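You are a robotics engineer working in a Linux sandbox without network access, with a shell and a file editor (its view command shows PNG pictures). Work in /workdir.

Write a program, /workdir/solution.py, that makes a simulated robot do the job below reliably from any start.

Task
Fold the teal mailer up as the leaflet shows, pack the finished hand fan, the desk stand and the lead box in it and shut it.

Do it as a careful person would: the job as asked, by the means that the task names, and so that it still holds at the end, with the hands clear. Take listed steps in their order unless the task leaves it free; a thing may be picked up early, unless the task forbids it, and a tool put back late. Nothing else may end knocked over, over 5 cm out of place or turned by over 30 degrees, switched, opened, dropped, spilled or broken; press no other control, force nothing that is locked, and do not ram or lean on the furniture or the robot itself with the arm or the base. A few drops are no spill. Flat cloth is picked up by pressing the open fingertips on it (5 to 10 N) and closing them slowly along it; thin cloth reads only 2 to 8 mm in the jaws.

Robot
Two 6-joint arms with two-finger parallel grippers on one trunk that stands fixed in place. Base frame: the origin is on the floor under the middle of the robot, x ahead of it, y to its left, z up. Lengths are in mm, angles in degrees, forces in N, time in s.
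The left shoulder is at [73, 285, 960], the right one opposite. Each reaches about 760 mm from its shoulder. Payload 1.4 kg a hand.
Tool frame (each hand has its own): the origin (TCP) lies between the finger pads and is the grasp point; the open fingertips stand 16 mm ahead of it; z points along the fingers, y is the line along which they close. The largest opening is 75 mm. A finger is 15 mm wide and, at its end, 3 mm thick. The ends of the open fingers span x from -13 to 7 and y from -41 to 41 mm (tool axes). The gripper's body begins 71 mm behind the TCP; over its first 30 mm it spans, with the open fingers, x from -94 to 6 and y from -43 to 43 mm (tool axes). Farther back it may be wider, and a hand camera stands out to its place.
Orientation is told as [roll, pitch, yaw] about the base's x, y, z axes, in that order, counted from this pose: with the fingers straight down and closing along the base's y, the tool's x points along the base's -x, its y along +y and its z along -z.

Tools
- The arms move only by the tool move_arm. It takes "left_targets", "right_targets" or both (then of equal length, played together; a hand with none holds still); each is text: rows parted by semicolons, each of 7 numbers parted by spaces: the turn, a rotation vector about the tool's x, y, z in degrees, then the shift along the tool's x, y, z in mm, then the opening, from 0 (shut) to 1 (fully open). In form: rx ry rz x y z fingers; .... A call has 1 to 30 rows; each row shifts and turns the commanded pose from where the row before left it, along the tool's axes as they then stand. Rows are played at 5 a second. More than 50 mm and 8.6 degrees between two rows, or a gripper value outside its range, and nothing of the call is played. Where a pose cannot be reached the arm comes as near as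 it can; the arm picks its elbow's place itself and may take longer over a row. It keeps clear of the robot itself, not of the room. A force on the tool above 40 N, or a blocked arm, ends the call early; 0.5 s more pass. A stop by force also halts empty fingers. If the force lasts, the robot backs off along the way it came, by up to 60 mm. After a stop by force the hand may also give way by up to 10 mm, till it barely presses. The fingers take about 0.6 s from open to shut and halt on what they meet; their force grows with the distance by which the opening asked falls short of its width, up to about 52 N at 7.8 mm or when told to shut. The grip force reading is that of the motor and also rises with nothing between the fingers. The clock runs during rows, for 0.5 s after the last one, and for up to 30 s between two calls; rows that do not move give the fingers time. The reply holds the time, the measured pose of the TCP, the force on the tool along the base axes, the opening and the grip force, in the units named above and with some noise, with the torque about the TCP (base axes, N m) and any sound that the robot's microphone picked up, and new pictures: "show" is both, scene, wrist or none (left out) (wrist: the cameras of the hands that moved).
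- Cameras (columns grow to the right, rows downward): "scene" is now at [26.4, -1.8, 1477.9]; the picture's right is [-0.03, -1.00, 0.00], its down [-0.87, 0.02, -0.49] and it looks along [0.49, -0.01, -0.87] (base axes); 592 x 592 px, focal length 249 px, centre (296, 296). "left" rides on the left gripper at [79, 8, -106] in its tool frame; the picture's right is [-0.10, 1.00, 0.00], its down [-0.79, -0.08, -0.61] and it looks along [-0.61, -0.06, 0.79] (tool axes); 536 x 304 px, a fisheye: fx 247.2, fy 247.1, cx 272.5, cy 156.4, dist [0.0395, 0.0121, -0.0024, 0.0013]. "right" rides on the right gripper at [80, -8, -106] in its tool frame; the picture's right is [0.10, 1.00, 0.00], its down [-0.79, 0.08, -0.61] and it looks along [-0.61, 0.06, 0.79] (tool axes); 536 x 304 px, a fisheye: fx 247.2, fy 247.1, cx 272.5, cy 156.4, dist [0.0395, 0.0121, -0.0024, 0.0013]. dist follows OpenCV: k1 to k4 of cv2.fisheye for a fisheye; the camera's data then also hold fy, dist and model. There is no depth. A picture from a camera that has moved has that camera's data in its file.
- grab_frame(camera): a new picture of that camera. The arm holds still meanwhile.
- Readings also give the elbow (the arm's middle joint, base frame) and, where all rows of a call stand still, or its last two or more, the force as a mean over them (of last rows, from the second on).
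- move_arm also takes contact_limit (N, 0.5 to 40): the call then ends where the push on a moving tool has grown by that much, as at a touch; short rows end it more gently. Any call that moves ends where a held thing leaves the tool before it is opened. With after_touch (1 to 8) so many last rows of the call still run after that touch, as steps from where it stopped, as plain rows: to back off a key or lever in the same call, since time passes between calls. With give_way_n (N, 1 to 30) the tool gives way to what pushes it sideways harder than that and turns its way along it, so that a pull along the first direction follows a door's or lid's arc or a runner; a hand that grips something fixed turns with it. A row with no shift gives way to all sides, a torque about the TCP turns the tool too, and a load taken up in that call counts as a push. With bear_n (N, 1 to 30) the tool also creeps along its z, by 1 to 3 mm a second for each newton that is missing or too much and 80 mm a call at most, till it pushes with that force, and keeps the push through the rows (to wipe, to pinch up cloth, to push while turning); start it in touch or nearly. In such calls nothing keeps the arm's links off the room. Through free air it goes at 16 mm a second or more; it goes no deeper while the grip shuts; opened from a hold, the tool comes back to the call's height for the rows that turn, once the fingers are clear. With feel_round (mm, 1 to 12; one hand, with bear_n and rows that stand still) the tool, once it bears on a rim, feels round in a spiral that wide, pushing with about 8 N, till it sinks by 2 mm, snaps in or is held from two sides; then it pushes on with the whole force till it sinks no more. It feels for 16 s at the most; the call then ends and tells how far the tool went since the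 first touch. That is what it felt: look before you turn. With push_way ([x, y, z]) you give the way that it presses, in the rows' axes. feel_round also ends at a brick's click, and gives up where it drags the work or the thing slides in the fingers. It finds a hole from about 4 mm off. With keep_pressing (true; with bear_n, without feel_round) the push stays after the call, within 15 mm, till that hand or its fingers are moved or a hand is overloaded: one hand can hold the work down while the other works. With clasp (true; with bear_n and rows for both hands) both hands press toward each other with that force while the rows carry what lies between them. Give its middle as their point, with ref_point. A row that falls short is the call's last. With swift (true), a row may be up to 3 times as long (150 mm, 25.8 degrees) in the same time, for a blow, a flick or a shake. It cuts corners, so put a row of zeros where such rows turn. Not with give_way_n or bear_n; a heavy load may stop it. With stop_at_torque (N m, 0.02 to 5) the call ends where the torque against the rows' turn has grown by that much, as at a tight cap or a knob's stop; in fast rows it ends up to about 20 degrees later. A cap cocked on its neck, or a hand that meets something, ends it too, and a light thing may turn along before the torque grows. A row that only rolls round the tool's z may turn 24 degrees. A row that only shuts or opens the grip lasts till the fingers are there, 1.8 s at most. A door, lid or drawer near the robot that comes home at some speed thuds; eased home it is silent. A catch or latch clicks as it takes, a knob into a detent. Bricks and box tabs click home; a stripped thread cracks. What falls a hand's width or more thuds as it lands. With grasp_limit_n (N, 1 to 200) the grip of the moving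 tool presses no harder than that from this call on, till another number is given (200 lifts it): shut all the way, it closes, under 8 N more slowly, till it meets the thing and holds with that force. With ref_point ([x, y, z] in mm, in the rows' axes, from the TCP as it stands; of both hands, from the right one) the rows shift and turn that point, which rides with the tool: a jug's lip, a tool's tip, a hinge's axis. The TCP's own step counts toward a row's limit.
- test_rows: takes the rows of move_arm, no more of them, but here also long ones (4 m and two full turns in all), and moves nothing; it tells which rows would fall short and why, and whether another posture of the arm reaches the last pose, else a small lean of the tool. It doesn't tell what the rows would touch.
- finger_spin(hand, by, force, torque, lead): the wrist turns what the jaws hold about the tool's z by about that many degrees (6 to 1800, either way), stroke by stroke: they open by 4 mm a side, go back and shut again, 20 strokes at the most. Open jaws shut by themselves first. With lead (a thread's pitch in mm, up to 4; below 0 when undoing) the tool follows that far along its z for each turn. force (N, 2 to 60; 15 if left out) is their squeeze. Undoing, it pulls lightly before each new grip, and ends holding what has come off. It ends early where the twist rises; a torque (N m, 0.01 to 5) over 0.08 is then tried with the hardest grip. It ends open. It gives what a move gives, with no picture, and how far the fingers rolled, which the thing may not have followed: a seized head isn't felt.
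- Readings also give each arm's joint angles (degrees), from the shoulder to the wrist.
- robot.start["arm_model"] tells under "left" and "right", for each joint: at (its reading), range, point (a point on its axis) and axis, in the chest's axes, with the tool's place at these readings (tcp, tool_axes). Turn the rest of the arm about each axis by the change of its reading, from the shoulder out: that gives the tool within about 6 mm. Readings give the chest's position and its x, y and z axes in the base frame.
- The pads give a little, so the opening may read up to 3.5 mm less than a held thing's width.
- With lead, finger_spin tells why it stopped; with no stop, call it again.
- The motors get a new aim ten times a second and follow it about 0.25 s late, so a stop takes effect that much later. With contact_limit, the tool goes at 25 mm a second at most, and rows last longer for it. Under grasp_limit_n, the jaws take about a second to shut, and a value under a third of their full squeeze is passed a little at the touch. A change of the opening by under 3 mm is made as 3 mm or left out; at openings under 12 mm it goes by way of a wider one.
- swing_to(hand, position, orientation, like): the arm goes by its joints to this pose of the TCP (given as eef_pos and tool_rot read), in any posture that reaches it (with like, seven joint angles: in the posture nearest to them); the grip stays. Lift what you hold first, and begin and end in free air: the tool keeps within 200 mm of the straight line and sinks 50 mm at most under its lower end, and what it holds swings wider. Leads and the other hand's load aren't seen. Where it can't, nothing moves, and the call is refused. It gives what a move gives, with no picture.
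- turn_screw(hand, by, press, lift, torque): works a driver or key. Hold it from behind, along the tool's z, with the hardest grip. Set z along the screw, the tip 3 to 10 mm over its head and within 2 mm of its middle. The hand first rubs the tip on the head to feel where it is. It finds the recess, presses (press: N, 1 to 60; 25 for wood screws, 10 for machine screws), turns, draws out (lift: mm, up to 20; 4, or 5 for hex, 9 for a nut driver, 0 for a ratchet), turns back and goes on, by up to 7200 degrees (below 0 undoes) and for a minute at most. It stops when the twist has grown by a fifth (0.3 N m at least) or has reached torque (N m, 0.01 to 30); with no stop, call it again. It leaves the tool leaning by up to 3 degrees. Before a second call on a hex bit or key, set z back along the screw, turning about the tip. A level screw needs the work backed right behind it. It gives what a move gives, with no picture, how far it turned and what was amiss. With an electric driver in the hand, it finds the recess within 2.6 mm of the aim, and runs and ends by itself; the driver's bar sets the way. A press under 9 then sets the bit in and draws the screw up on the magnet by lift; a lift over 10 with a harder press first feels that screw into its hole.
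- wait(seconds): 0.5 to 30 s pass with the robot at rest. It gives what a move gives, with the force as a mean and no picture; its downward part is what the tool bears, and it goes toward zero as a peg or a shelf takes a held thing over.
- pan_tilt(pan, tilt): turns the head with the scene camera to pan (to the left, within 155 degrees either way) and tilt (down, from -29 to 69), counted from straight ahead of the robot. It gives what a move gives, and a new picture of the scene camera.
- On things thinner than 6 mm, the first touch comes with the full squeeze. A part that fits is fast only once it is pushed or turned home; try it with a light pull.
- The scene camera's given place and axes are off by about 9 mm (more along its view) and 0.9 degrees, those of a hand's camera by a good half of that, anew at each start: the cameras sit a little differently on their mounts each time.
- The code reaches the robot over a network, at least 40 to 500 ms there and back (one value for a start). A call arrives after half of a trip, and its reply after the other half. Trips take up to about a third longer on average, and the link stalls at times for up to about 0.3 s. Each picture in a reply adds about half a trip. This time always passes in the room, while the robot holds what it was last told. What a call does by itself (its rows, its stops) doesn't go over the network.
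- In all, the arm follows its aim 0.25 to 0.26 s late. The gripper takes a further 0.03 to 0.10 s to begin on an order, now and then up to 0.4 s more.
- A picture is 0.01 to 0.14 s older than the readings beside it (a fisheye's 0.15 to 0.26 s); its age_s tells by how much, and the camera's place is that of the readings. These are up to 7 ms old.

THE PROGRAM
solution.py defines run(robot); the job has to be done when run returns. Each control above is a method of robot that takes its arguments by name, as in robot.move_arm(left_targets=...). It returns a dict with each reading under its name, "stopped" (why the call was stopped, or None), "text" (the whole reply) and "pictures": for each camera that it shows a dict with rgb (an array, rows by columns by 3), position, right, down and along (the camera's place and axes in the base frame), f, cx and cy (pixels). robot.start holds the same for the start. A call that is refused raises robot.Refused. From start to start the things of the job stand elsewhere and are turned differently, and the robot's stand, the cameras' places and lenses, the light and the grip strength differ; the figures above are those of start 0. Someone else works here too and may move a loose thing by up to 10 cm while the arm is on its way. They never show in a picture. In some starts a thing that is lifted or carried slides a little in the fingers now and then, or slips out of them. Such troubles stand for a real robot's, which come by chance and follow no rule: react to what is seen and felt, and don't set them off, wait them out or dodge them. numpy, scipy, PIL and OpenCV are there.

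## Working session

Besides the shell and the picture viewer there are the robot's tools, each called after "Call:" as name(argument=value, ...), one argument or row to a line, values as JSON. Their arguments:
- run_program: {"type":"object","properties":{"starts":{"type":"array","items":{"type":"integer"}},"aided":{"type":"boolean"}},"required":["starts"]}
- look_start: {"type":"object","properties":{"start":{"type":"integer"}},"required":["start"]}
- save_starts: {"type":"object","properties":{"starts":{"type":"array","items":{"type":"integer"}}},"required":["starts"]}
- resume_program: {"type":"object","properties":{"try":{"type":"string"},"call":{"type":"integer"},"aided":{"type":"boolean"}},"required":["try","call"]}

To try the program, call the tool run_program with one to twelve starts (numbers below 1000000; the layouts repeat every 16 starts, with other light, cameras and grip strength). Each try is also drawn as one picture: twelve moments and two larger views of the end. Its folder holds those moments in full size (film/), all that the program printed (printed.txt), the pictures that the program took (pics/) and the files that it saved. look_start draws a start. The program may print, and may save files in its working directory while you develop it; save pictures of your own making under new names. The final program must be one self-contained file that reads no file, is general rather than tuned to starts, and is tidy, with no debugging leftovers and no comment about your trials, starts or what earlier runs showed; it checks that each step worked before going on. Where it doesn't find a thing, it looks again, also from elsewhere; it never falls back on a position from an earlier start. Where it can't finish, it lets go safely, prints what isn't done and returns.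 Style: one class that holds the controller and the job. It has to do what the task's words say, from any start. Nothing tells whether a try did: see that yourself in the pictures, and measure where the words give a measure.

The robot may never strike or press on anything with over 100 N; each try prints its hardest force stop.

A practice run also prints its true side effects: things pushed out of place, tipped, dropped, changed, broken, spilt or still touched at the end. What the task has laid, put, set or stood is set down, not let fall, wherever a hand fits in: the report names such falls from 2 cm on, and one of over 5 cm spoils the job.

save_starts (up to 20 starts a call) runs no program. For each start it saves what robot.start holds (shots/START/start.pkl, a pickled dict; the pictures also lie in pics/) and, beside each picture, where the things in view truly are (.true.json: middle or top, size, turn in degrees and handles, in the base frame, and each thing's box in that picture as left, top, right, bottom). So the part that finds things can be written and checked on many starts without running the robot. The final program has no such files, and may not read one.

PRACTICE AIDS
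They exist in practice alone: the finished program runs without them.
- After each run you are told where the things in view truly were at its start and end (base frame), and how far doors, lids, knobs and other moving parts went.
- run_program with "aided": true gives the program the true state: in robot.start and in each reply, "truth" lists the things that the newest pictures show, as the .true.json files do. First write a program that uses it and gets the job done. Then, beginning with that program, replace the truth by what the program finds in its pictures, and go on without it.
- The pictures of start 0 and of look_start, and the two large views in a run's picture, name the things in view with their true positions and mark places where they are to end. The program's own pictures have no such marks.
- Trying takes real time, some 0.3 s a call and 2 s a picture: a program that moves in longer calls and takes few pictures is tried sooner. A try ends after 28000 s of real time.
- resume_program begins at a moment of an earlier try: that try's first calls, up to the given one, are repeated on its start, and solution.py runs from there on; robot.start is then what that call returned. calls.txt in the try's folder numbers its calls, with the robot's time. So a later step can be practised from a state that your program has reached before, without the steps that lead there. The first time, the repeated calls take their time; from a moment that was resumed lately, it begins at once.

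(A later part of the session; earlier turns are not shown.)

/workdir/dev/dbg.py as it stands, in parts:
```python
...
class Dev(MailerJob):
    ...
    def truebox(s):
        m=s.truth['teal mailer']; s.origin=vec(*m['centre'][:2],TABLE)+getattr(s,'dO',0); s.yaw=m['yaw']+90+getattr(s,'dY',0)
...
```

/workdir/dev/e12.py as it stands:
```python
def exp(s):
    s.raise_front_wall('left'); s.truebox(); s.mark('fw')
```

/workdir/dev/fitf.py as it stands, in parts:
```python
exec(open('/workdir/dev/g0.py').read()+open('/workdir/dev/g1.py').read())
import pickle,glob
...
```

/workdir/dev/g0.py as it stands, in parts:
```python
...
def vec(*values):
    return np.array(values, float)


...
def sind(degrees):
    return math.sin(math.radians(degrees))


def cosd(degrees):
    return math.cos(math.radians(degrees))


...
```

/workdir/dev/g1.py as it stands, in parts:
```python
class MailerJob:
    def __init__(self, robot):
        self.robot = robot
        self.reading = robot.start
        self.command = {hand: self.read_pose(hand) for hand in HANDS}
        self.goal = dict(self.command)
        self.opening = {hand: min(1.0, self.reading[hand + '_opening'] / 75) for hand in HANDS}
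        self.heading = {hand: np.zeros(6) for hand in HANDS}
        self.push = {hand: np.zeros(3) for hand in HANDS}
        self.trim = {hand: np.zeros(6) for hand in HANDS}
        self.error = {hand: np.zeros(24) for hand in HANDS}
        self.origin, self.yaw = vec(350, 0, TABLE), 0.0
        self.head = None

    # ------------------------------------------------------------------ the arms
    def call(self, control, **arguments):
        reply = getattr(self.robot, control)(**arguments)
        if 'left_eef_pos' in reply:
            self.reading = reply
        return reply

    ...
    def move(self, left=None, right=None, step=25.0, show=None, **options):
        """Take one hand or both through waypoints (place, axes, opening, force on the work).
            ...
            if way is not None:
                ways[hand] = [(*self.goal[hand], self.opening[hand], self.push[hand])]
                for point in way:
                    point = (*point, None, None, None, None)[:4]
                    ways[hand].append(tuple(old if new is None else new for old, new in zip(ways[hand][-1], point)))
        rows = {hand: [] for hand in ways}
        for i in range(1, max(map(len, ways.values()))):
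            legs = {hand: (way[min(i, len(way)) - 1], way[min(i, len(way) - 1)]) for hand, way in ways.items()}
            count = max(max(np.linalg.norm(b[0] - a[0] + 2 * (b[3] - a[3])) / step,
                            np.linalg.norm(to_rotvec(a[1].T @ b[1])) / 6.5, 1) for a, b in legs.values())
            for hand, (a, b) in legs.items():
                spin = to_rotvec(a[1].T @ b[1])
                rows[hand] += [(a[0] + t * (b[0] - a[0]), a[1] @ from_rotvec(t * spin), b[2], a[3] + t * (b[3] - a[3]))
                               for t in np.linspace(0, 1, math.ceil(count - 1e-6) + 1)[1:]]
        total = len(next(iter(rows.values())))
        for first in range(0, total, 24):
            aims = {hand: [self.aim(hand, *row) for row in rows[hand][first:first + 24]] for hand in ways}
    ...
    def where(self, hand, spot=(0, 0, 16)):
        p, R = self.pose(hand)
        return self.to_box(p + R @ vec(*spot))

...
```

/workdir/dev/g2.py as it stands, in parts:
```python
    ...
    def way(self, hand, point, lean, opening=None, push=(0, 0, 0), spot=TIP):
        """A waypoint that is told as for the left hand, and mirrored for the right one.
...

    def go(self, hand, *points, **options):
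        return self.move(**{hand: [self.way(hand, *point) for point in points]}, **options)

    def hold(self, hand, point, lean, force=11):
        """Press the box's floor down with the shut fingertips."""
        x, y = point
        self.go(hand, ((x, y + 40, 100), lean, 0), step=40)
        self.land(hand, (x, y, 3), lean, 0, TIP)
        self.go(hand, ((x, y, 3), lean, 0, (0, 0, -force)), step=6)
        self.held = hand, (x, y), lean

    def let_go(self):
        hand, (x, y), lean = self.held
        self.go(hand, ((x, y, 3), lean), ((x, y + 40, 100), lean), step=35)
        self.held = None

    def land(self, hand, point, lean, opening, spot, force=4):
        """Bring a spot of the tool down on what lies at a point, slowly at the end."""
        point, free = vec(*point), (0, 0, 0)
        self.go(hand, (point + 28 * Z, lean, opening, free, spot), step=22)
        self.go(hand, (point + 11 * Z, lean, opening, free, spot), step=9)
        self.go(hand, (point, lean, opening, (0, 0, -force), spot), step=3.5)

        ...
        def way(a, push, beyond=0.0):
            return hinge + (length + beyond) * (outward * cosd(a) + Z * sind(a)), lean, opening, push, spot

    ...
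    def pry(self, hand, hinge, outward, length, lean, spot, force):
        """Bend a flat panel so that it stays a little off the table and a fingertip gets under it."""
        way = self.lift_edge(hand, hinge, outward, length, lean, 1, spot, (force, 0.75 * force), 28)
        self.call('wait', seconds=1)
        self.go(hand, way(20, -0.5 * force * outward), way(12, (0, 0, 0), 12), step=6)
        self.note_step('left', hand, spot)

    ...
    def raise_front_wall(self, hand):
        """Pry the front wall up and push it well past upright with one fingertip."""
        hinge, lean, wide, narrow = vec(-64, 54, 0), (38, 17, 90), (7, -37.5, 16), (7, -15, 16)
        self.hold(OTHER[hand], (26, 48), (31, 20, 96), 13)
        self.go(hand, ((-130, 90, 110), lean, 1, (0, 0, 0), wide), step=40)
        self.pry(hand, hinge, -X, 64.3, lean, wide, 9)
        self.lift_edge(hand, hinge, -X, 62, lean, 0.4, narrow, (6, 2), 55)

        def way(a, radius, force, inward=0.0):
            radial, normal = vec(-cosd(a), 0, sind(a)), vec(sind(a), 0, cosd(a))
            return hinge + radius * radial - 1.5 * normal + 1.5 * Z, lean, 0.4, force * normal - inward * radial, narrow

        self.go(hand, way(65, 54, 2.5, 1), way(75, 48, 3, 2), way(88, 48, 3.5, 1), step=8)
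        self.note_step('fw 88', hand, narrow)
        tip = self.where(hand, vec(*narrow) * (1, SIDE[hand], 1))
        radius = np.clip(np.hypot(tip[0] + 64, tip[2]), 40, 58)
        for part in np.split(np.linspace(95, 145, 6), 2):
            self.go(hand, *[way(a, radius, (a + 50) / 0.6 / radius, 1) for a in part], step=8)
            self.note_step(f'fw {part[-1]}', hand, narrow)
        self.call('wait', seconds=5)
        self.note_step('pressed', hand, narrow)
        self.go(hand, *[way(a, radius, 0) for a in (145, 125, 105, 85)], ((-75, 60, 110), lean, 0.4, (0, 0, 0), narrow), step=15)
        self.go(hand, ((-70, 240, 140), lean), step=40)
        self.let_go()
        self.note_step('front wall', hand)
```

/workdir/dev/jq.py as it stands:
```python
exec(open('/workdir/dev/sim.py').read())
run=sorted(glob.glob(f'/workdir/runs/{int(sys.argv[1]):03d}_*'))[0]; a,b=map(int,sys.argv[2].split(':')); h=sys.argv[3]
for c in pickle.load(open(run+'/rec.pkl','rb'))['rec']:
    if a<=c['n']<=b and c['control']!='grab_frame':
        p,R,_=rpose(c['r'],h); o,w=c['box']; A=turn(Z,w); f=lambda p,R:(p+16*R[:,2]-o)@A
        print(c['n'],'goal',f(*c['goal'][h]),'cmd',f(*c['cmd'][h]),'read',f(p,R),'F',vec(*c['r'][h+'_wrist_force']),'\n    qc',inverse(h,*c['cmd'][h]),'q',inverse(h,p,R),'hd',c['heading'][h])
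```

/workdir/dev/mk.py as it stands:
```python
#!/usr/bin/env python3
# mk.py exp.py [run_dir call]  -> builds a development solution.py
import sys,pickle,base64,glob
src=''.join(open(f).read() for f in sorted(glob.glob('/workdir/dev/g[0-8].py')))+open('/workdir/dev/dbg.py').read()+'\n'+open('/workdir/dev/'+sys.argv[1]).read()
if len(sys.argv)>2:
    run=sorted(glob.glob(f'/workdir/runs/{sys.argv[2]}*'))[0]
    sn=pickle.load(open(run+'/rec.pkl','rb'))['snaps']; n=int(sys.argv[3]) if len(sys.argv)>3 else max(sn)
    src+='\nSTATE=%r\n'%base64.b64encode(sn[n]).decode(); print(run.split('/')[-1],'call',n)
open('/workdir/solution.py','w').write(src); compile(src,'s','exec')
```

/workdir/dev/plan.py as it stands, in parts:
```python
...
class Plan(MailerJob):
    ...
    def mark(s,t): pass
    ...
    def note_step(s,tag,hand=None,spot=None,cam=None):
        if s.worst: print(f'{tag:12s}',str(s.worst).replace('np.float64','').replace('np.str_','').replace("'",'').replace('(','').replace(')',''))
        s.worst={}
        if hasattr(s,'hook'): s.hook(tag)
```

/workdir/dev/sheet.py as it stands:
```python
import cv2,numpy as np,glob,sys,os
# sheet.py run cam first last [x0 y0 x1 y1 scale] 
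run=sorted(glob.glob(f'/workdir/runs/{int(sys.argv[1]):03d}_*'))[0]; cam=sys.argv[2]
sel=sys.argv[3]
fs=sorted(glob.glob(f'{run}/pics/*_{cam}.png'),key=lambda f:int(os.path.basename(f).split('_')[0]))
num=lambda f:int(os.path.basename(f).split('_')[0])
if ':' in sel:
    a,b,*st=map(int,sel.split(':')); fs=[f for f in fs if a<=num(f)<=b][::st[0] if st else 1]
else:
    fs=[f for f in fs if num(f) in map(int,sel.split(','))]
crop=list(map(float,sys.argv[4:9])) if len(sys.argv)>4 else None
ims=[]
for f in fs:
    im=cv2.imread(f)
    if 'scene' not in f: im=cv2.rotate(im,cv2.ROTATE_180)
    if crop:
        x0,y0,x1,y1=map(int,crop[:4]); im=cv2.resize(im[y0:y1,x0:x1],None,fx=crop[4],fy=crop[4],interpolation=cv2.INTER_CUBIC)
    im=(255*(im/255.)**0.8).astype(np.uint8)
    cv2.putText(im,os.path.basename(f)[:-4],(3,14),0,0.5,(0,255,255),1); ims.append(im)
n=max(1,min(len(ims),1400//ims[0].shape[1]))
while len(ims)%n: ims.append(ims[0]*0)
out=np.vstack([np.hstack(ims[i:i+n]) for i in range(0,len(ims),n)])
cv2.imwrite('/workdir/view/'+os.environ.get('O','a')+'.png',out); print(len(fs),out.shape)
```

```bash
cd /workdir; python3 - <<'E'
s=open('dev/g2.py').read()
s=s.replace("""    def go(self, hand, *points, **options):
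        return self.move(**{hand: [self.way(hand, *point) for point in points]}, **options)
""","""    def go(self, hand, *points, **options):
        \"\"\"Move one hand; the other one, if it holds the mailer down, leans against its pushes.\"\"\"
        ways = {hand: [self.way(hand, *point) for point in points]}
        if self.held and self.held[0] != hand:
            ways[self.held[0]] = [(None, None, None, way[3] * (-1, -1, 0) - self.held[3] * Z) for way in ways[hand]]
        return self.move(**ways, **options)
""")
s=s.replace("self.held = hand, (x, y), lean\n","self.held = hand, (x, y), lean, force\n").replace("hand, (x, y), lean = self.held","hand, (x, y), lean, _ = self.held")
s=s.replace("self.pry(hand, hinge, -X, 64.3, lean, wide, 9)","self.pry(hand, hinge, -X, 64.3, lean, wide, 8)")
open('dev/g2.py','w').write(s)
s=open('dev/g1.py').read()
s=s.replace("count = max(max(np.linalg.norm(b[0] - a[0] + 2 * (b[3] - a[3])) / step,","count = max(max((np.linalg.norm(b[0] - a[0]) + 2.5 * np.linalg.norm(b[3] - a[3])) / step,")
s=s.replace("        self.head = None\n","        self.head = self.held = None\n")
open('dev/g1.py','w').write(s)
E
python3 dev/mk.py e12.py 033_start0 109
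```

```text
033_start0 call 109
```

Call:
resume_program(
  try="033_start0",
  call=109,
  aided=true,
)

```text
start 0: the program ran to its end; ended at 228 s after 34 calls; force stops 0; side effects: none; picture: runs/035_start0/film.png
truly, at the start (base frame, mm): teal mailer middle [402.0, -107.0, 741.0], turned -88.0 degrees; finished hand fan middle [641.0, 224.0, 762.0], turned 95.0 degrees; teal mailer inside top [406.0, -107.0, 743.0], turned -88.0 degrees; desk stand middle [478.0, -407.0, 753.0], turned -51.0 degrees; lead box middle [575.0, -397.0, 751.0], turned 175.0 degrees; teal mailer left front ear middle [303.0, 29.0, 741.0], turned to -0.0 degrees (shut 90.0, open 0.0); teal mailer front wall middle [306.0, -109.0, 741.0], turned to 0.0 degrees (shut 90.0, open 0.0); teal mailer left outer wall middle [398.0, 39.0, 741.0], turned to 0.0 degrees (shut 90.0, open 0.0); teal mailer left wall top middle [397.0, 75.0, 741.0], turned to 0.0 degrees (shut 90.0, open 0.0); teal mailer left inner wall middle [396.0, 110.0, 741.0], turned to 0.0 degrees (shut 90.0, open 0.0); teal mailer left back ear middle [493.0, 35.0, 741.0], turned to 0.0 degrees (shut 90.0, open 0.0); folded orange t-shirt middle [510.0, -624.0, 769.0], turned -89.0 degrees; teal mailer right front ear middle [311.0, -248.0, 741.0], turned to -0.0 degrees (shut 90.0, open 0.0); folded orange t-shirt middle [516.0, -632.0, 749.0], turned -91.0 degrees; teal mailer back wall middle [499.0, -104.0, 741.0], turned to -0.0 degrees (shut 90.0, open 0.0); teal mailer right outer wall middle [406.0, -253.0, 741.0], turned to 0.0 degrees (shut 90.0, open 0.0)
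truly, at the end (base frame, mm): teal mailer middle [402.0, 7.0, 741.0], turned -92.0 degrees; finished hand fan middle [641.0, 224.0, 762.0], turned 95.0 degrees; teal mailer inside top [406.0, 7.0, 743.0], turned -92.0 degrees; teal mailer right lid wing middle [498.0, -123.0, 865.0], turned to 0.2 degrees (shut 90.0, open 0.0); teal mailer right back ear middle [470.0, -134.0, 771.0], turned to -1.0 degrees (shut 90.0, open 0.0); teal mailer right outer wall middle [397.0, -139.0, 742.0], turned to 0.0 degrees (shut 90.0, open 0.0); teal mailer lid middle [503.0, 3.0, 864.0], turned to 0.4 degrees (shut 90.0, open 0.0); teal mailer back wall middle [476.0, 4.0, 773.0], turned to 73.0 degrees (shut 90.0, open 0.0); teal mailer right wall top middle [395.0, -175.0, 742.0], turned to 0.4 degrees (shut 90.0, open 0.0); teal mailer right front ear middle [302.0, -128.0, 742.0], turned to 0.1 degrees (shut 90.0, open 0.0); teal mailer right inner wall middle [394.0, -210.0, 742.0], turned to -0.1 degrees (shut 90.0, open 0.0); teal mailer tuck flap middle [530.0, 2.0, 951.0], turned to -0.9 degrees (shut 90.0, open 0.0); teal mailer left inner wall middle [411.0, 224.0, 742.0], turned to -0.0 degrees (shut 90.0, open 0.0); teal mailer front wall middle [306.0, 11.0, 742.0], turned to 1.0 degrees (shut 90.0, open 0.0); teal mailer left front ear middle [313.0, 150.0, 743.0], turned to 1.1 degrees (shut 90.0, open 0.0); teal mailer left wall top middle [410.0, 189.0, 742.0], turned to 0.4 degrees (shut 90.0, open 0.0)
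truly, parts that move: teal mailer left front ear turns from 90 (shut) to 0 (open) degrees: -0 at the start, -0 to 1.1 on the way, 1.1 at the end; teal mailer front wall turns from 90 (shut) to 0 (open) degrees: 0 at the start, 0 to 1.5 on the way, 1 at the end; teal mailer left outer wall turns from 90 (shut) to 0 (open) degrees: 0 at the start, 0 to 0.1 on the way, 0.1 at the end; teal mailer left wall top turns from 90 (shut) to 0 (open) degrees: 0 at the start, 0 to 0.4 on the way, 0.4 at the end; teal mailer left inner wall turns from 90 (shut) to 0 (open) degrees: 0 at the start, 0 to 0 on the way, -0 at the end; teal mailer left back ear turns from 90 (shut) to 0 (open) degrees: 0 at the start, -1.1 to 0 on the way, -1 at the end; teal mailer right front ear turns from 90 (shut) to 0 (open) degrees: -0 at the start, -0 to 0.1 on the way, 0.1 at the end; teal mailer back wall turns from 90 (shut) to 0 (open) degrees: -0 at the start, -0 to 73.4 on the way, 73 at the end
```

```bash
cd /workdir; cat runs/035*/log.txt; python3 dev/jq.py 35 118:121 left | grep goal;  python3 dev/jq.py 35 118:121 right | grep goal
```

```text
[121 191s] edge 28: l [-78.8  40.8  54.2] e=[ 42.  -13.2  24. ] r=9.1 F=[-0.1 -0.2 -1.7] o=74.8 | box 402 7 741 -2 0 bw=73
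[124 195s] left: l [-133.3   52.1   17.2] e=[ 5.3 -1.9  1.3] r=1.6 F=[ 0.  -0.1  1.1] o=74.8 | box 402 7 741 -2 0 bw=73
[131 209s] edge 55: l [-85.2  46.7  62.1] e=[14.4 -7.3 11.3] r=3.6 F=[-1.4  0.1 -1. ] o=30.2 | box 403 7 741 -2 0 bw=73
[133 211s] fw 88: l [-48.3  52.3  59.5] e=[18.9 -1.7 10.1] r=3.9 F=[-2.8  0.8  0.9] o=30.2 | box 403 7 741 -2 0 bw=73
[135 213s] fw 115.0: l [-28.2  58.9  56.3] e=[12.6  4.9  1.6] r=3.1 F=[-2.7  0.3  0.3] o=30.2 | box 403 7 741 -2 0 bw=73 lwing=16
[137 216s] fw 145.0: l [-16.7  61.3  26.4] e=[ 0.7  7.3 -9.6] r=2.5 F=[-1.9 -0.1  0.3] o=30.2 | box 403 7 741 -2 0 bw=73 lwing=16
[139 222s] pressed: l [-15.4  61.1  26.8] e=[ 1.9  7.1 -9.2] r=2.4 F=[-1.6 -0.5  1.2] o=30.2 | box 403 8 741 -2 0 bw=73 lwing=16
[143 228s] front wall: l [-71.7 238.3 140.5] e=[-1.7 -1.7  0.5] r=0.7 F=[-1.5 -1.  -1.2] o=30.2 | box 402 7 741 -2 0 bw=73
== MARK fw call 143 t 228.1
== MARK end call 143 t 228.1
118 goal [-102.    52.    11.9] cmd [-108.2   61.2   -5.5] read [-107.1   58.3   -0.8] F [ 0.8 -0.1  0.4] 
119 goal [-93.   52.   13.3] cmd [-41.   48.2  37.6] read [-90.7  60.    1.3] F [-5.   1.6 -2.5] 
120 goal [-85.5  52.   44.6] cmd [-41.9  45.8  71.2] read [-47.   47.   61.9] F [-0.1 -0.2 -1.7] 
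118 goal [ 26. -48.   3.] cmd [-37.6 -80.6 -57.5] read [ 20.6 -38.3   1.9] F [-5.6 -2.9 20.8] 
119 goal [ 26. -48.   3.] cmd [-94.3 -92.7 -73.9] read [ 15.  -39.2  -1.7] F [ 0.6 -5.5 23.3] 
120 goal [ 26. -48.   3.] cmd [-80.1 -89.3 -70.7] read [ 19.3 -36.6   0.5] F [-1.5 -5.3 21.5] 
```

```bash
cd /workdir; cat > dev/e14.py <<'E'
def exp(s):
    hand='left'; hinge, lean, spot = vec(-64, 54, 0), (38, 17, 90), (7, -37.5, 16); outward=-X; length=64.3
    s.hold('right', (26, 48), (31, 20, 96), 13)
    s.go(hand, ((-130, 90, 110), lean, 1, (0, 0, 0), spot), step=40); s.mark('above')
    def way(a, push, beyond=0.0):
        return hinge + (length + beyond) * (outward * cosd(a) + Z * sind(a)), lean, 1, push, spot
    def n(t):
        s.note_step(t,hand,spot,cam=1)
    s.land(hand, way(-2, 0, 9)[0], lean, 1, spot, 1.5); n('landed')
    s.go(hand, way(-2, -1.5 * Z, -5),step=3.5); n('touch')
    s.go(hand, way(-1, -5 * outward - 1 * Z), step=3.5); n('press')
    for a in (5,10,15,20):
        s.go(hand, way(a, -5 * outward +1 * Z), step=3); n(f'a{a}')
E
python3 dev/mk.py e14.py 033_start0 109
```

```text
033_start0 call 109
```

Call:
resume_program(
  try="033_start0",
  call=109,
  aided=true,
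)

```text
start 0: the program ran to its end; ended at 196 s after 29 calls; force stops 0; side effects: fan box is still touched; picture: runs/036_start0/film.png
truly, at the start (base frame, mm): teal mailer middle [402.0, -107.0, 741.0], turned -88.0 degrees; finished hand fan middle [641.0, 224.0, 762.0], turned 95.0 degrees; teal mailer inside top [406.0, -107.0, 743.0], turned -88.0 degrees; desk stand middle [478.0, -407.0, 753.0], turned -51.0 degrees; lead box middle [575.0, -397.0, 751.0], turned 175.0 degrees; teal mailer left front ear middle [303.0, 29.0, 741.0], turned to -0.0 degrees (shut 90.0, open 0.0); teal mailer front wall middle [306.0, -109.0, 741.0], turned to 0.0 degrees (shut 90.0, open 0.0); teal mailer left outer wall middle [398.0, 39.0, 741.0], turned to 0.0 degrees (shut 90.0, open 0.0); teal mailer left wall top middle [397.0, 75.0, 741.0], turned to 0.0 degrees (shut 90.0, open 0.0); teal mailer left inner wall middle [396.0, 110.0, 741.0], turned to 0.0 degrees (shut 90.0, open 0.0); teal mailer left back ear middle [493.0, 35.0, 741.0], turned to 0.0 degrees (shut 90.0, open 0.0); folded orange t-shirt middle [510.0, -624.0, 769.0], turned -89.0 degrees; teal mailer right front ear middle [311.0, -248.0, 741.0], turned to -0.0 degrees (shut 90.0, open 0.0); folded orange t-shirt middle [516.0, -632.0, 749.0], turned -91.0 degrees; teal mailer back wall middle [499.0, -104.0, 741.0], turned to -0.0 degrees (shut 90.0, open 0.0); teal mailer right outer wall middle [406.0, -253.0, 741.0], turned to 0.0 degrees (shut 90.0, open 0.0)
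truly, at the end (base frame, mm): teal mailer middle [401.0, 6.0, 741.0], turned -91.0 degrees; finished hand fan middle [641.0, 224.0, 762.0], turned 95.0 degrees; teal mailer inside top [405.0, 6.0, 743.0], turned -91.0 degrees; teal mailer back wall middle [474.0, 4.0, 773.0], turned to 73.2 degrees (shut 90.0, open 0.0); teal mailer front wall middle [305.0, 9.0, 742.0], turned to 0.4 degrees (shut 90.0, open 0.0); teal mailer right outer wall middle [397.0, -140.0, 741.0], turned to 0.0 degrees (shut 90.0, open 0.0); teal mailer right back ear middle [471.0, -134.0, 771.0], turned to -1.1 degrees (shut 90.0, open 0.0); teal mailer left front ear middle [309.0, 147.0, 742.0], turned to 1.1 degrees (shut 90.0, open 0.0); teal mailer right wall top middle [396.0, -176.0, 742.0], turned to 0.5 degrees (shut 90.0, open 0.0); teal mailer left outer wall middle [405.0, 152.0, 742.0], turned to 0.1 degrees (shut 90.0, open 0.0); teal mailer right front ear middle [302.0, -130.0, 742.0], turned to 0.1 degrees (shut 90.0, open 0.0); teal mailer lid middle [501.0, 4.0, 864.0], turned to 0.4 degrees (shut 90.0, open 0.0); teal mailer right lid wing middle [498.0, -123.0, 865.0], turned to 0.2 degrees (shut 90.0, open 0.0); teal mailer right inner wall middle [395.0, -211.0, 742.0], turned to -0.1 degrees (shut 90.0, open 0.0); teal mailer left back ear middle [478.0, 143.0, 771.0], turned to -1.1 degrees (shut 90.0, open 0.0); teal mailer left lid wing middle [498.0, 129.0, 867.0], turned to 15.7 degrees (shut 90.0, open 0.0)
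truly, parts that move: teal mailer left front ear turns from 90 (shut) to 0 (open) degrees: -0 at the start, -0 to 1.1 on the way, 1.1 at the end; teal mailer front wall turns from 90 (shut) to 0 (open) degrees: 0 at the start, 0 to 6.5 on the way, 0.4 at the end; teal mailer left outer wall turns from 90 (shut) to 0 (open) degrees: 0 at the start, 0 to 0.1 on the way, 0.1 at the end; teal mailer left wall top turns from 90 (shut) to 0 (open) degrees: 0 at the start, 0 to 0.4 on the way, 0.4 at the end; teal mailer left inner wall turns from 90 (shut) to 0 (open) degrees: 0 at the start, 0 to 0 on the way, -0 at the end; teal mailer left back ear turns from 90 (shut) to 0 (open) degrees: 0 at the start, -1.1 to 0 on the way, -1.1 at the end; teal mailer right front ear turns from 90 (shut) to 0 (open) degrees: -0 at the start, -0 to 0.1 on the way, 0.1 at the end; teal mailer back wall turns from 90 (shut) to 0 (open) degrees: -0 at the start, -0 to 73.4 on the way, 73.2 at the end
```

```bash
cd /workdir; cat runs/036*/log.txt; python3 dev/sheet.py 36 left 0:999 120 0 420 200 1.5
```

```text
== MARK above call 115 t 179.5
[119 184s] landed: l [-139.9   53.8   -4. ] e=[-2.7 -0.2 -1.4] r=1.1 F=[0.9 0.  0.4] o=74.8 | box 399 5 741 0 0 bw=73
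[122 186s] touch: l [-130.8   56.8   -5.5] e=[-7.5  2.8 -3.4] r=1.9 F=[-2.3 -1.   0.6] o=74.8 | box 399 5 741 0 0 bw=73
[125 188s] press: l [-124.7   55.1   -2.2] e=[ 3.6  1.1 -1.1] r=1.2 F=[-0.6  1.1 -2.8] o=75.0 | box 399 5 741 -1 0 bw=73 fw=2
[128 190s] a5: l [-123.1   57.3    4.9] e=[ 5.   3.3 -0.7] r=2.2 F=[-2.7  0.9 -4.9] o=75.0 | box 401 6 741 -1 0 bw=73 fw=6
[131 192s] a10: l [-99.3  42.3  28.2] e=[ 28.  -11.7  17. ] r=5.4 F=[-0.2 -0.5 -0.7] o=74.8 | box 401 6 741 -1 0 bw=73
[134 194s] a15: l [-94.7  41.3  34.8] e=[ 31.4 -12.7  18.1] r=6.8 F=[-0.4 -0.6 -2. ] o=74.8 | box 401 6 741 -1 0 bw=73 lwing=16
[137 195s] a20: l [-91.2  42.8  40.6] e=[ 33.2 -11.2  18.6] r=7.2 F=[-1.   0.2 -1.3] o=74.8 | box 401 6 741 -1 0 bw=73 lwing=16
== MARK end call 138 t 195.3
7 (900, 1350, 3)
```

View /workdir/view/a.png

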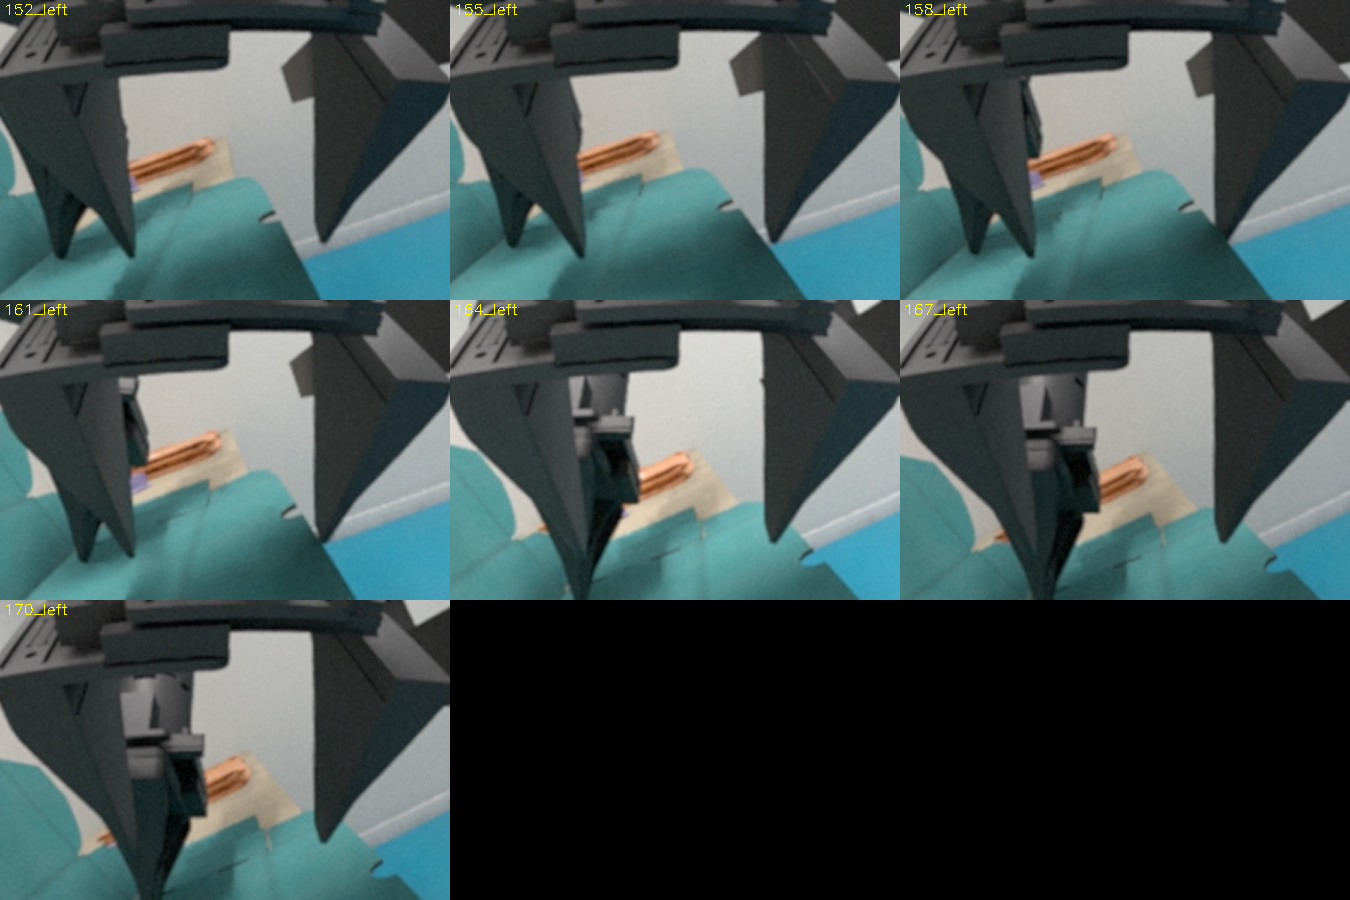

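```bash
cd /workdir
cat > dev/e14.py <<'E'
def exp(s):
    hand='left'; hinge, lean, narrow = vec(-64, 54, 0), (30, 20, 90), (7, -22, 16)
    s.hold('right', (26, 48), (31, 20, 96), 13)
    s.go(hand, ((-130, 90, 110), lean, .6, (0, 0, 0), narrow), step=40)
    def way(a, radius, force, inward=0.0):
        radial, normal = vec(-cosd(a), 0, sind(a)), vec(sind(a), 0, cosd(a))
        return hinge + radius * radial - 1.5 * normal + 1.5 * Z, lean, 0.6, force * normal - inward * radial, narrow
    s.go(hand,way(10,85,0),way(-6,80,0),way(-10,72,0),step=10)
    s.go(hand,way(-10,60,0,1),way(-5,60,0,3),step=4); s.note_step('touch',hand,narrow)
    s.go(hand,*[way(a,59,a/25,3) for a in range(0,31,6)],step=4); s.note_step('30',hand,narrow)
    s.go(hand,*[way(a,57,a/25,2) for a in range(36,61,6)],step=6); s.note_step('60',hand,narrow)
    s.go(hand, way(65, 54, 2.5, 1), way(75, 50, 3, 2), way(88, 48, 3.5, 1), step=8)
    s.note_step('fw 88', hand, narrow); s.mark('88')
    tip = s.where(hand, vec(*narrow))
    radius = np.clip(np.hypot(tip[0] + 64, tip[2]), 40, 58)
    for part in np.split(np.linspace(95, 145, 6), 2):
        s.go(hand, *[way(a, radius, (a + 50) / 0.6 / radius, 1) for a in part], step=8)
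        s.note_step(f'fw {part[-1]}', hand, narrow)
    s.call('wait', seconds=5)
    s.note_step('pressed', hand, narrow,cam=1)
    s.go(hand, *[way(a, radius, 0) for a in (145, 125, 105, 85)], ((-75, 60, 110), lean, 0.6, (0, 0, 0), narrow), step=15)
    s.go(hand, ((-70, 240, 140), lean), step=40)
    s.let_go()
    s.note_step('front wall', hand); s.truebox()
E
python3 dev/mk.py e14.py 033_start0 109
```

```text
033_start0 call 109
```

Call:
resume_program(
  try="033_start0",
  call=109,
  aided=true,
)

```text
start 0: the program ran to its end; ended at 211 s after 26 calls; force stops 0; side effects: none; picture: runs/037_start0/film.png
truly, at the start (base frame, mm): teal mailer middle [402.0, -107.0, 741.0], turned -88.0 degrees; finished hand fan middle [641.0, 224.0, 762.0], turned 95.0 degrees; teal mailer inside top [406.0, -107.0, 743.0], turned -88.0 degrees; desk stand middle [478.0, -407.0, 753.0], turned -51.0 degrees; lead box middle [575.0, -397.0, 751.0], turned 175.0 degrees; teal mailer left front ear middle [303.0, 29.0, 741.0], turned to -0.0 degrees (shut 90.0, open 0.0); teal mailer front wall middle [306.0, -109.0, 741.0], turned to 0.0 degrees (shut 90.0, open 0.0); teal mailer left outer wall middle [398.0, 39.0, 741.0], turned to 0.0 degrees (shut 90.0, open 0.0); teal mailer left wall top middle [397.0, 75.0, 741.0], turned to 0.0 degrees (shut 90.0, open 0.0); teal mailer left inner wall middle [396.0, 110.0, 741.0], turned to 0.0 degrees (shut 90.0, open 0.0); teal mailer left back ear middle [493.0, 35.0, 741.0], turned to 0.0 degrees (shut 90.0, open 0.0); folded orange t-shirt middle [510.0, -624.0, 769.0], turned -89.0 degrees; teal mailer right front ear middle [311.0, -248.0, 741.0], turned to -0.0 degrees (shut 90.0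, open 0.0); folded orange t-shirt middle [516.0, -632.0, 749.0], turned -91.0 degrees; teal mailer back wall middle [499.0, -104.0, 741.0], turned to -0.0 degrees (shut 90.0, open 0.0); teal mailer right outer wall middle [406.0, -253.0, 741.0], turned to 0.0 degrees (shut 90.0, open 0.0)
truly, at the end (base frame, mm): teal mailer middle [400.0, 6.0, 741.0], turned -91.0 degrees; finished hand fan middle [641.0, 224.0, 762.0], turned 95.0 degrees; teal mailer inside top [404.0, 5.0, 743.0], turned -91.0 degrees; desk stand middle [478.0, -407.0, 753.0], turned -51.0 degrees; lead box middle [575.0, -397.0, 751.0], turned 175.0 degrees; teal mailer right lid wing middle [498.0, -123.0, 865.0], turned to 0.2 degrees (shut 90.0, open 0.0); teal mailer right back ear middle [471.0, -135.0, 771.0], turned to -1.0 degrees (shut 90.0, open 0.0); teal mailer lid middle [500.0, 4.0, 864.0], turned to 0.4 degrees (shut 90.0, open 0.0); teal mailer right outer wall middle [397.0, -140.0, 742.0], turned to 0.0 degrees (shut 90.0, open 0.0); teal mailer back wall middle [473.0, 4.0, 773.0], turned to 73.0 degrees (shut 90.0, open 0.0); teal mailer right wall top middle [396.0, -176.0, 742.0], turned to 0.5 degrees (shut 90.0, open 0.0); teal mailer right front ear middle [302.0, -131.0, 742.0], turned to 0.1 degrees (shut 90.0, open 0.0); teal mailer right inner wall middle [395.0, -212.0, 742.0], turned to -0.1 degrees (shut 90.0, open 0.0); teal mailer tuck flap middle [527.0, 3.0, 951.0], turned to -0.9 degrees (shut 90.0, open 0.0); teal mailer left inner wall middle [404.0, 223.0, 742.0], turned to -0.0 degrees (shut 90.0, open 0.0); teal mailer front wall middle [303.0, 7.0, 742.0], turned to 0.9 degrees (shut 90.0, open 0.0)
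truly, parts that move: teal mailer left front ear turns from 90 (shut) to 0 (open) degrees: -0 at the start, -0 to 1.1 on the way, 1.1 at the end; teal mailer front wall turns from 90 (shut) to 0 (open) degrees: 0 at the start, 0 to 3.6 on the way, 0.9 at the end; teal mailer left outer wall turns from 90 (shut) to 0 (open) degrees: 0 at the start, 0 to 0 on the way, 0 at the end; teal mailer left wall top turns from 90 (shut) to 0 (open) degrees: 0 at the start, 0 to 0.4 on the way, 0.4 at the end; teal mailer left inner wall turns from 90 (shut) to 0 (open) degrees: 0 at the start, 0 to 0 on the way, -0 at the end; teal mailer left back ear turns from 90 (shut) to 0 (open) degrees: 0 at the start, -1.1 to 0 on the way, -1 at the end; teal mailer right front ear turns from 90 (shut) to 0 (open) degrees: -0 at the start, -0 to 0.1 on the way, 0.1 at the end; teal mailer back wall turns from 90 (shut) to 0 (open) degrees: -0 at the start, -0 to 73.4 on the way, 73 at the end
```

```bash
cd /workdir; cat runs/037*/log.txt
```

```text
[118 185s] touch: l [-123.4   49.8   -3.8] e=[ 0.3 -4.2  1.4] r=0.3 F=[-1.  -0.4 -3.3] o=45.2 | box 398 5 741 0 0 bw=73 fw=4
[120 189s] 30: l [-102.8   46.4   38. ] e=[13.1 -7.6  8.3] r=2.9 F=[-1.1 -0.5 -2.3] o=45.2 | box 400 6 741 -1 0 bw=73
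[122 192s] 60: l [-80.   49.7  58.4] e=[13.8 -4.3  8.3] r=3.1 F=[-0.4 -1.2 -1.8] o=45.2 | box 400 6 741 -1 0 bw=73
[124 194s] fw 88: l [-50.4  50.9  58.7] e=[16.8 -3.1  9.2] r=3.4 F=[-1.9  0.9 -0.6] o=45.2 | box 400 6 741 -1 0 bw=73 lwing=16
== MARK 88 call 124 t 193.8
[126 196s] fw 115.0: l [-29.2  54.6  58.6] e=[11.7  0.6  3.9] r=2.6 F=[-2.8  1.3  0.4] o=45.2 | box 400 6 741 -1 0 bw=73 lwing=16
[128 198s] fw 145.0: l [-18.3  59.5  27.1] e=[-1.   5.5 -8.9] r=1.9 F=[-1.8  0.9  0.4] o=45.2 | box 400 6 741 -1 0 bw=73 lwing=16
[130 204s] pressed: l [-16.9  58.4  28. ] e=[ 0.4  4.4 -8. ] r=1.5 F=[-1.7  0.7  0.3] o=45.2 | box 400 6 741 -1 0 bw=73 lwing=16
[135 211s] front wall: l [-71.8 239.3 141.4] e=[-1.8 -0.7  1.4] r=0.4 F=[-0.8 -0.9 -1.3] o=45.2 | box 400 6 741 -1 0 bw=73
== MARK end call 135 t 211.0
```

```bash
cd /workdir; cut -c1-210 runs/032_start0/log.txt | tail -22
```

```text
[43 64s] slid: l [  5.4 176.8 113.2] e=[ 5.4 -3.2  3.2] r=1.5 F=[ 0.1 -0.5 -0.6] o=0.0 | box 382 -6 742 2 0 
[385.8   0.8 740. ] 0.6417425036198554
== MARK slid call 43 t 64.3
[55 84s] edge 28: l [203.6 147.8  33. ] e=[-0.4 -3.6  6.6] r=0.3 F=[-0.3  6.3 -1.7] o=75.0 | box 382 -6 742 2 0 lwing=30
[58 88s] left: l [206.2 165.2  19.5] e=[ 2.2 -3.3  5.3] r=1.0 F=[ 2.9  0.2 -0.9] o=74.6 | box 382 -6 742 2 0 lwing=13
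[64 98s] edge 48: l [203.  138.8  40. ] e=[-1.   0.9 -0.1] r=0.9 F=[ 0.7  1.3 -2.2] o=30.2 | box 382 -6 742 2 0 lwing=47
[66 101s] in: l [207.2 125.7  20.6] e=[ 5.1 10.9 -1.9] r=2.8 F=[-4.9  4.   1.5] o=30.2 | box 382 -6 742 2 0 lwing=30
[68 102s] pinch: l [208.3 116.4  27.7] e=[6.2 1.6 5.3] r=1.5 F=[-2.9  3.1  3.6] o=2.1 | box 382 -6 742 2 0 lwing=57
[76 114s] bw 29: l [178.8 117.3  83.6] e=[ 3.1  0.9 -1.5] r=1.7 F=[ 4.4 -1.2 -3.6] o=2.1 | box 382 -10 741 2 0 bw=23 lwing=54 l=6
[78 117s] bw 57: l [133.2 122.4 123.6] e=[ 6.2  0.7 -1.6] r=4.0 F=[ 2.8 -1.8 -1.2] o=2.1 | box 382 -10 741 2 0 bw=52 lwing=37 l=3
[81 125s] regrip: l [154.5 128.8 108.9] e=[11.8  6.   3.7] r=2.5 F=[-0.4  1.3  1.8] o=2.1 | box 385 -9 741 0 0 bw=36 lwing=34 l=11
[83 129s] bw 85: l [ 81.6 136.6 134.3] e=[ 7.6 10.1  3.7] r=2.2 F=[5.7 5.  0.3] o=2.2 | box 386 -10 742 0 0 bw=79 lwing=8 l=6
[87 134s] alone: l [ 66.3 127.1 131.9] e=[-7.7  0.6  1.3] r=1.7 F=[2.2 1.9 5.3] o=2.2 | box 354 -16 743 -5 1 lwing=10 l=8
[89 136s] bw 103: l [ 27.  125.8 130.4] e=[-8.7 -0.8  2.5] r=3.7 F=[1.2 4.  9.1] o=2.2 | box 342 -16 741 -8 0 bw=90 lwing=9 l=11
[91 139s] bw 123: l [-25.8 118.3 113.2] e=[-20.4  -8.2   2.4] r=5.7 F=[0.1 2.3 6.1] o=2.2 | box 339 -33 741 -8 0 lwing=6 l=4
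[93 141s] bw 143: l [-59.6 114.8  84. ] e=[-20.9 -11.7   3.6] r=6.0 F=[-0.7  1.2  5.8] o=2.2 | box 347 -44 741 -7 0 lbe=-3 l=6 rbe=-3
[95 147s] held: l [-59.5 114.9  83.6] e=[-20.8 -11.7   3.1] r=5.7 F=[-1.6  1.6  5. ] o=2.2 | box 348 -44 741 -6 0 lbe=-5 l=6 rbe=-5
[97 151s] back: l [ 83.1 124.1 135.7] e=[ 8.7 -2.4  5.1] r=3.0 F=[-1.3 -1.2  1.4] o=2.1 | box 371 -17 744 -9 1 lwing=7
[99 155s] let go: l [ 20.5 266.8 153.6] e=[ 0.5 -3.2  3.6] r=1.3 F=[-2.7 -1.  -0.1] o=22.1 | box 362 -14 741 -10 0 lwing=16
[389.4  -9.7 740. ] 0.6404217751948806
== MARK bw1 call 99 t 155.1
== MARK end call 99 t 155.1
```

```bash
cd /workdir
cat > dev/e14.py <<'E'
def exp(s):
    hand='left'; hinge, lean, narrow = vec(-64, 54, 0), (22, 22, 90), (7, -22, 16)
    s.hold('right', (15, 55), (31, 14, 96), 15)
    s.go(hand, ((-130, 90, 110), lean, .6, (0, 0, 0), narrow), step=40)
    def way(a, radius, force, inward=0.0):
        radial, normal = vec(-cosd(a), 0, sind(a)), vec(sind(a), 0, cosd(a))
        return hinge + radius * radial - 1.5 * normal + 1.5 * Z, lean, 0.6, force * normal - inward * radial, narrow
    def P(x,z,fx=0,fz=0): return (vec(x,54,z),lean,.6,(fx,0,fz),narrow)
    T=lambda a:0.63*math.radians(min(a,0.3*a+15.5))*1000
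    s.go(hand,P(-148,15),P(-145,-10),P(-135,-16),step=10)
    s.go(hand,P(-120,-16),P(-120,-16,3),step=4); s.note_step('touch',hand,narrow)
    for a in (10,20,30,45,60):
        s.go(hand,P(-64-64*cosd(a)+6,64*sind(a)-14,4+a/20,T(a)/64*cosd(a)*.5),step=4); s.note_step(f'{a}',hand,narrow)
    s.go(hand, way(75, 50, T(75)/55, 2), way(88, 48, T(88)/55, 2), step=8)
    s.note_step('fw 88', hand, narrow); s.mark('88')
    tip = s.where(hand, vec(*narrow))
    radius = np.clip(np.hypot(tip[0] + 64, tip[2]), 40, 58)
    for part in np.split(np.linspace(95, 145, 6), 3):
        s.go(hand, *[way(a, radius, T(a) / radius, 2) for a in part], step=8)
        s.note_step(f'fw {part[-1]}', hand, narrow)
    s.call('wait', seconds=5)
    s.note_step('pressed', hand, narrow,cam=1)
    s.go(hand, *[way(a, radius, 0) for a in (145, 125, 105, 85)], ((-75, 60, 110), lean, 0.6, (0, 0, 0), narrow), step=15)
    s.go(hand, ((-70, 240, 140), lean), step=40)
    s.let_go()
    s.note_step('front wall', hand); s.truebox()
E
python3 dev/mk.py e14.py 033_start0 109
```

```text
033_start0 call 109
```

Call:
resume_program(
  try="033_start0",
  call=109,
  aided=true,
)

```text
start 0: the program ran to its end; ended at 216 s after 34 calls; force stops 0; side effects: none; picture: runs/038_start0/film.png
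truly, at the start (base frame, mm): teal mailer middle [402.0, -107.0, 741.0], turned -88.0 degrees; finished hand fan middle [641.0, 224.0, 762.0], turned 95.0 degrees; teal mailer inside top [406.0, -107.0, 743.0], turned -88.0 degrees; desk stand middle [478.0, -407.0, 753.0], turned -51.0 degrees; lead box middle [575.0, -397.0, 751.0], turned 175.0 degrees; teal mailer left front ear middle [303.0, 29.0, 741.0], turned to -0.0 degrees (shut 90.0, open 0.0); teal mailer front wall middle [306.0, -109.0, 741.0], turned to 0.0 degrees (shut 90.0, open 0.0); teal mailer left outer wall middle [398.0, 39.0, 741.0], turned to 0.0 degrees (shut 90.0, open 0.0); teal mailer left wall top middle [397.0, 75.0, 741.0], turned to 0.0 degrees (shut 90.0, open 0.0); teal mailer left inner wall middle [396.0, 110.0, 741.0], turned to 0.0 degrees (shut 90.0, open 0.0); teal mailer left back ear middle [493.0, 35.0, 741.0], turned to 0.0 degrees (shut 90.0, open 0.0); folded orange t-shirt middle [510.0, -624.0, 769.0], turned -89.0 degrees; teal mailer right front ear middle [311.0, -248.0, 741.0], turned to -0.0 degrees (shut 90.0, open 0.0); folded orange t-shirt middle [516.0, -632.0, 749.0], turned -91.0 degrees; teal mailer back wall middle [499.0, -104.0, 741.0], turned to -0.0 degrees (shut 90.0, open 0.0); teal mailer right outer wall middle [406.0, -253.0, 741.0], turned to 0.0 degrees (shut 90.0, open 0.0)
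truly, at the end (base frame, mm): teal mailer middle [402.0, 7.0, 741.0], turned -93.0 degrees; finished hand fan middle [641.0, 224.0, 762.0], turned 95.0 degrees; teal mailer inside top [406.0, 6.0, 743.0], turned -93.0 degrees; desk stand middle [478.0, -407.0, 753.0], turned -51.0 degrees; teal mailer right lid wing middle [497.0, -126.0, 864.0], turned to 0.2 degrees (shut 90.0, open 0.0); teal mailer right back ear middle [468.0, -136.0, 771.0], turned to -1.0 degrees (shut 90.0, open 0.0); teal mailer right outer wall middle [394.0, -139.0, 742.0], turned to 0.0 degrees (shut 90.0, open 0.0); teal mailer lid middle [504.0, 0.0, 863.0], turned to 0.4 degrees (shut 90.0, open 0.0); teal mailer right wall top middle [391.0, -175.0, 742.0], turned to 0.5 degrees (shut 90.0, open 0.0); teal mailer back wall middle [476.0, 2.0, 773.0], turned to 72.6 degrees (shut 90.0, open 0.0); teal mailer right front ear middle [299.0, -126.0, 742.0], turned to 0.1 degrees (shut 90.0, open 0.0); teal mailer right inner wall middle [389.0, -210.0, 742.0], turned to -0.1 degrees (shut 90.0, open 0.0); teal mailer tuck flap middle [531.0, -1.0, 950.0], turned to -0.9 degrees (shut 90.0, open 0.0); teal mailer front wall middle [306.0, 12.0, 742.0], turned to 0.0 degrees (shut 90.0, open 0.0); teal mailer left front ear middle [316.0, 151.0, 742.0], turned to 1.1 degrees (shut 90.0, open 0.0); teal mailer left inner wall middle [416.0, 223.0, 742.0], turned to -0.0 degrees (shut 90.0, open 0.0)
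truly, parts that move: teal mailer left front ear turns from 90 (shut) to 0 (open) degrees: -0 at the start, -0 to 1.1 on the way, 1.1 at the end; teal mailer front wall turns from 90 (shut) to 0 (open) degrees: 0 at the start, 0 to 10.1 on the way, 0 at the end; teal mailer left outer wall turns from 90 (shut) to 0 (open) degrees: 0 at the start, 0 to 0.1 on the way, 0.1 at the end; teal mailer left wall top turns from 90 (shut) to 0 (open) degrees: 0 at the start, 0 to 0.4 on the way, 0.4 at the end; teal mailer left inner wall turns from 90 (shut) to 0 (open) degrees: 0 at the start, 0 to 0 on the way, -0 at the end; teal mailer left back ear turns from 90 (shut) to 0 (open) degrees: 0 at the start, -1.1 to 0 on the way, -1 at the end; teal mailer right front ear turns from 90 (shut) to 0 (open) degrees: -0 at the start, -0 to 0.1 on the way, 0.1 at the end; teal mailer back wall turns from 90 (shut) to 0 (open) degrees: -0 at the start, -0 to 73.4 on the way, 72.6 at the end
```

```bash
cd /workdir; cat runs/038*/log.txt
```

```text
[118 186s] touch: l [-121.6   47.7  -12.8] e=[-1.6 -6.3  3.2] r=0.9 F=[-3.7  1.1  1. ] o=45.4 | box 396 4 741 0 0 bw=73
[120 188s] 10: l [-120.8   47.5   -0.9] e=[ 0.2 -6.5  2. ] r=0.9 F=[-2.2 -0.7 -3.1] o=45.4 | box 397 4 741 -1 0 bw=73 fw=9
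[122 190s] 20: l [-118.5   53.7    8.7] e=[-0.4 -0.3  0.8] r=0.7 F=[-2.5  0.7 -4.2] o=45.5 | box 401 6 741 -3 0 bw=73 fw=10
[124 191s] 30: l [-87.   40.3  37.3] e=[ 26.4 -13.7  19.3] r=5.8 F=[-0.2 -0.4 -2.4] o=45.2 | box 403 7 741 -3 0 bw=73 lwing=16
[126 193s] 45: l [-69.1  38.1  55.5] e=[ 34.2 -15.9  24.3] r=7.9 F=[-0.9  0.2 -1.7] o=45.2 | box 403 7 741 -3 0 bw=73 lwing=16
[128 195s] 60: l [-50.7  39.8  68.6] e=[ 39.3 -14.2  27.2] r=8.8 F=[ 0.1  0.2 -1.1] o=45.2 | box 403 7 741 -3 0 bw=73 lwing=16
[130 197s] fw 88: l [-28.1  47.7  72.1] e=[39.  -6.3 22.7] r=8.6 F=[-1.6  1.   0.1] o=45.2 | box 403 7 741 -3 0 bw=73 lwing=16
== MARK 88 call 130 t 197.2
[132 199s] fw 105.0: l [-20.6  53.6  70. ] e=[29.8 -0.4 12.1] r=6.3 F=[-2.6  1.6  0.6] o=45.2 | box 403 7 741 -3 0 bw=73 lwing=16
[134 201s] fw 125.0: l [-11.6  58.5  49.7] e=[20.4  4.5 -0.2] r=4.1 F=[-2.2  1.   0.3] o=45.2 | box 403 7 741 -3 0 bw=73 lwing=16
[136 202s] fw 145.0: l [-20.   65.6  18.2] e=[ -2.7  11.6 -17.8] r=2.5 F=[-1.3  0.3  0.3] o=45.2 | box 403 7 741 -3 0 bw=73 lwing=16
[138 208s] pressed: l [-19.4  64.9  18. ] e=[ -2.1  10.9 -18. ] r=2.4 F=[-1.6  1.1  1.8] o=45.2 | box 403 7 741 -3 0 bw=73 lwing=16
[143 216s] front wall: l [-73.5 238.2 142. ] e=[-3.5 -1.8  2. ] r=0.5 F=[ 1.4 -0.9 -0.4] o=45.2 | box 402 7 741 -3 0 bw=73
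== MARK end call 143 t 215.6
```

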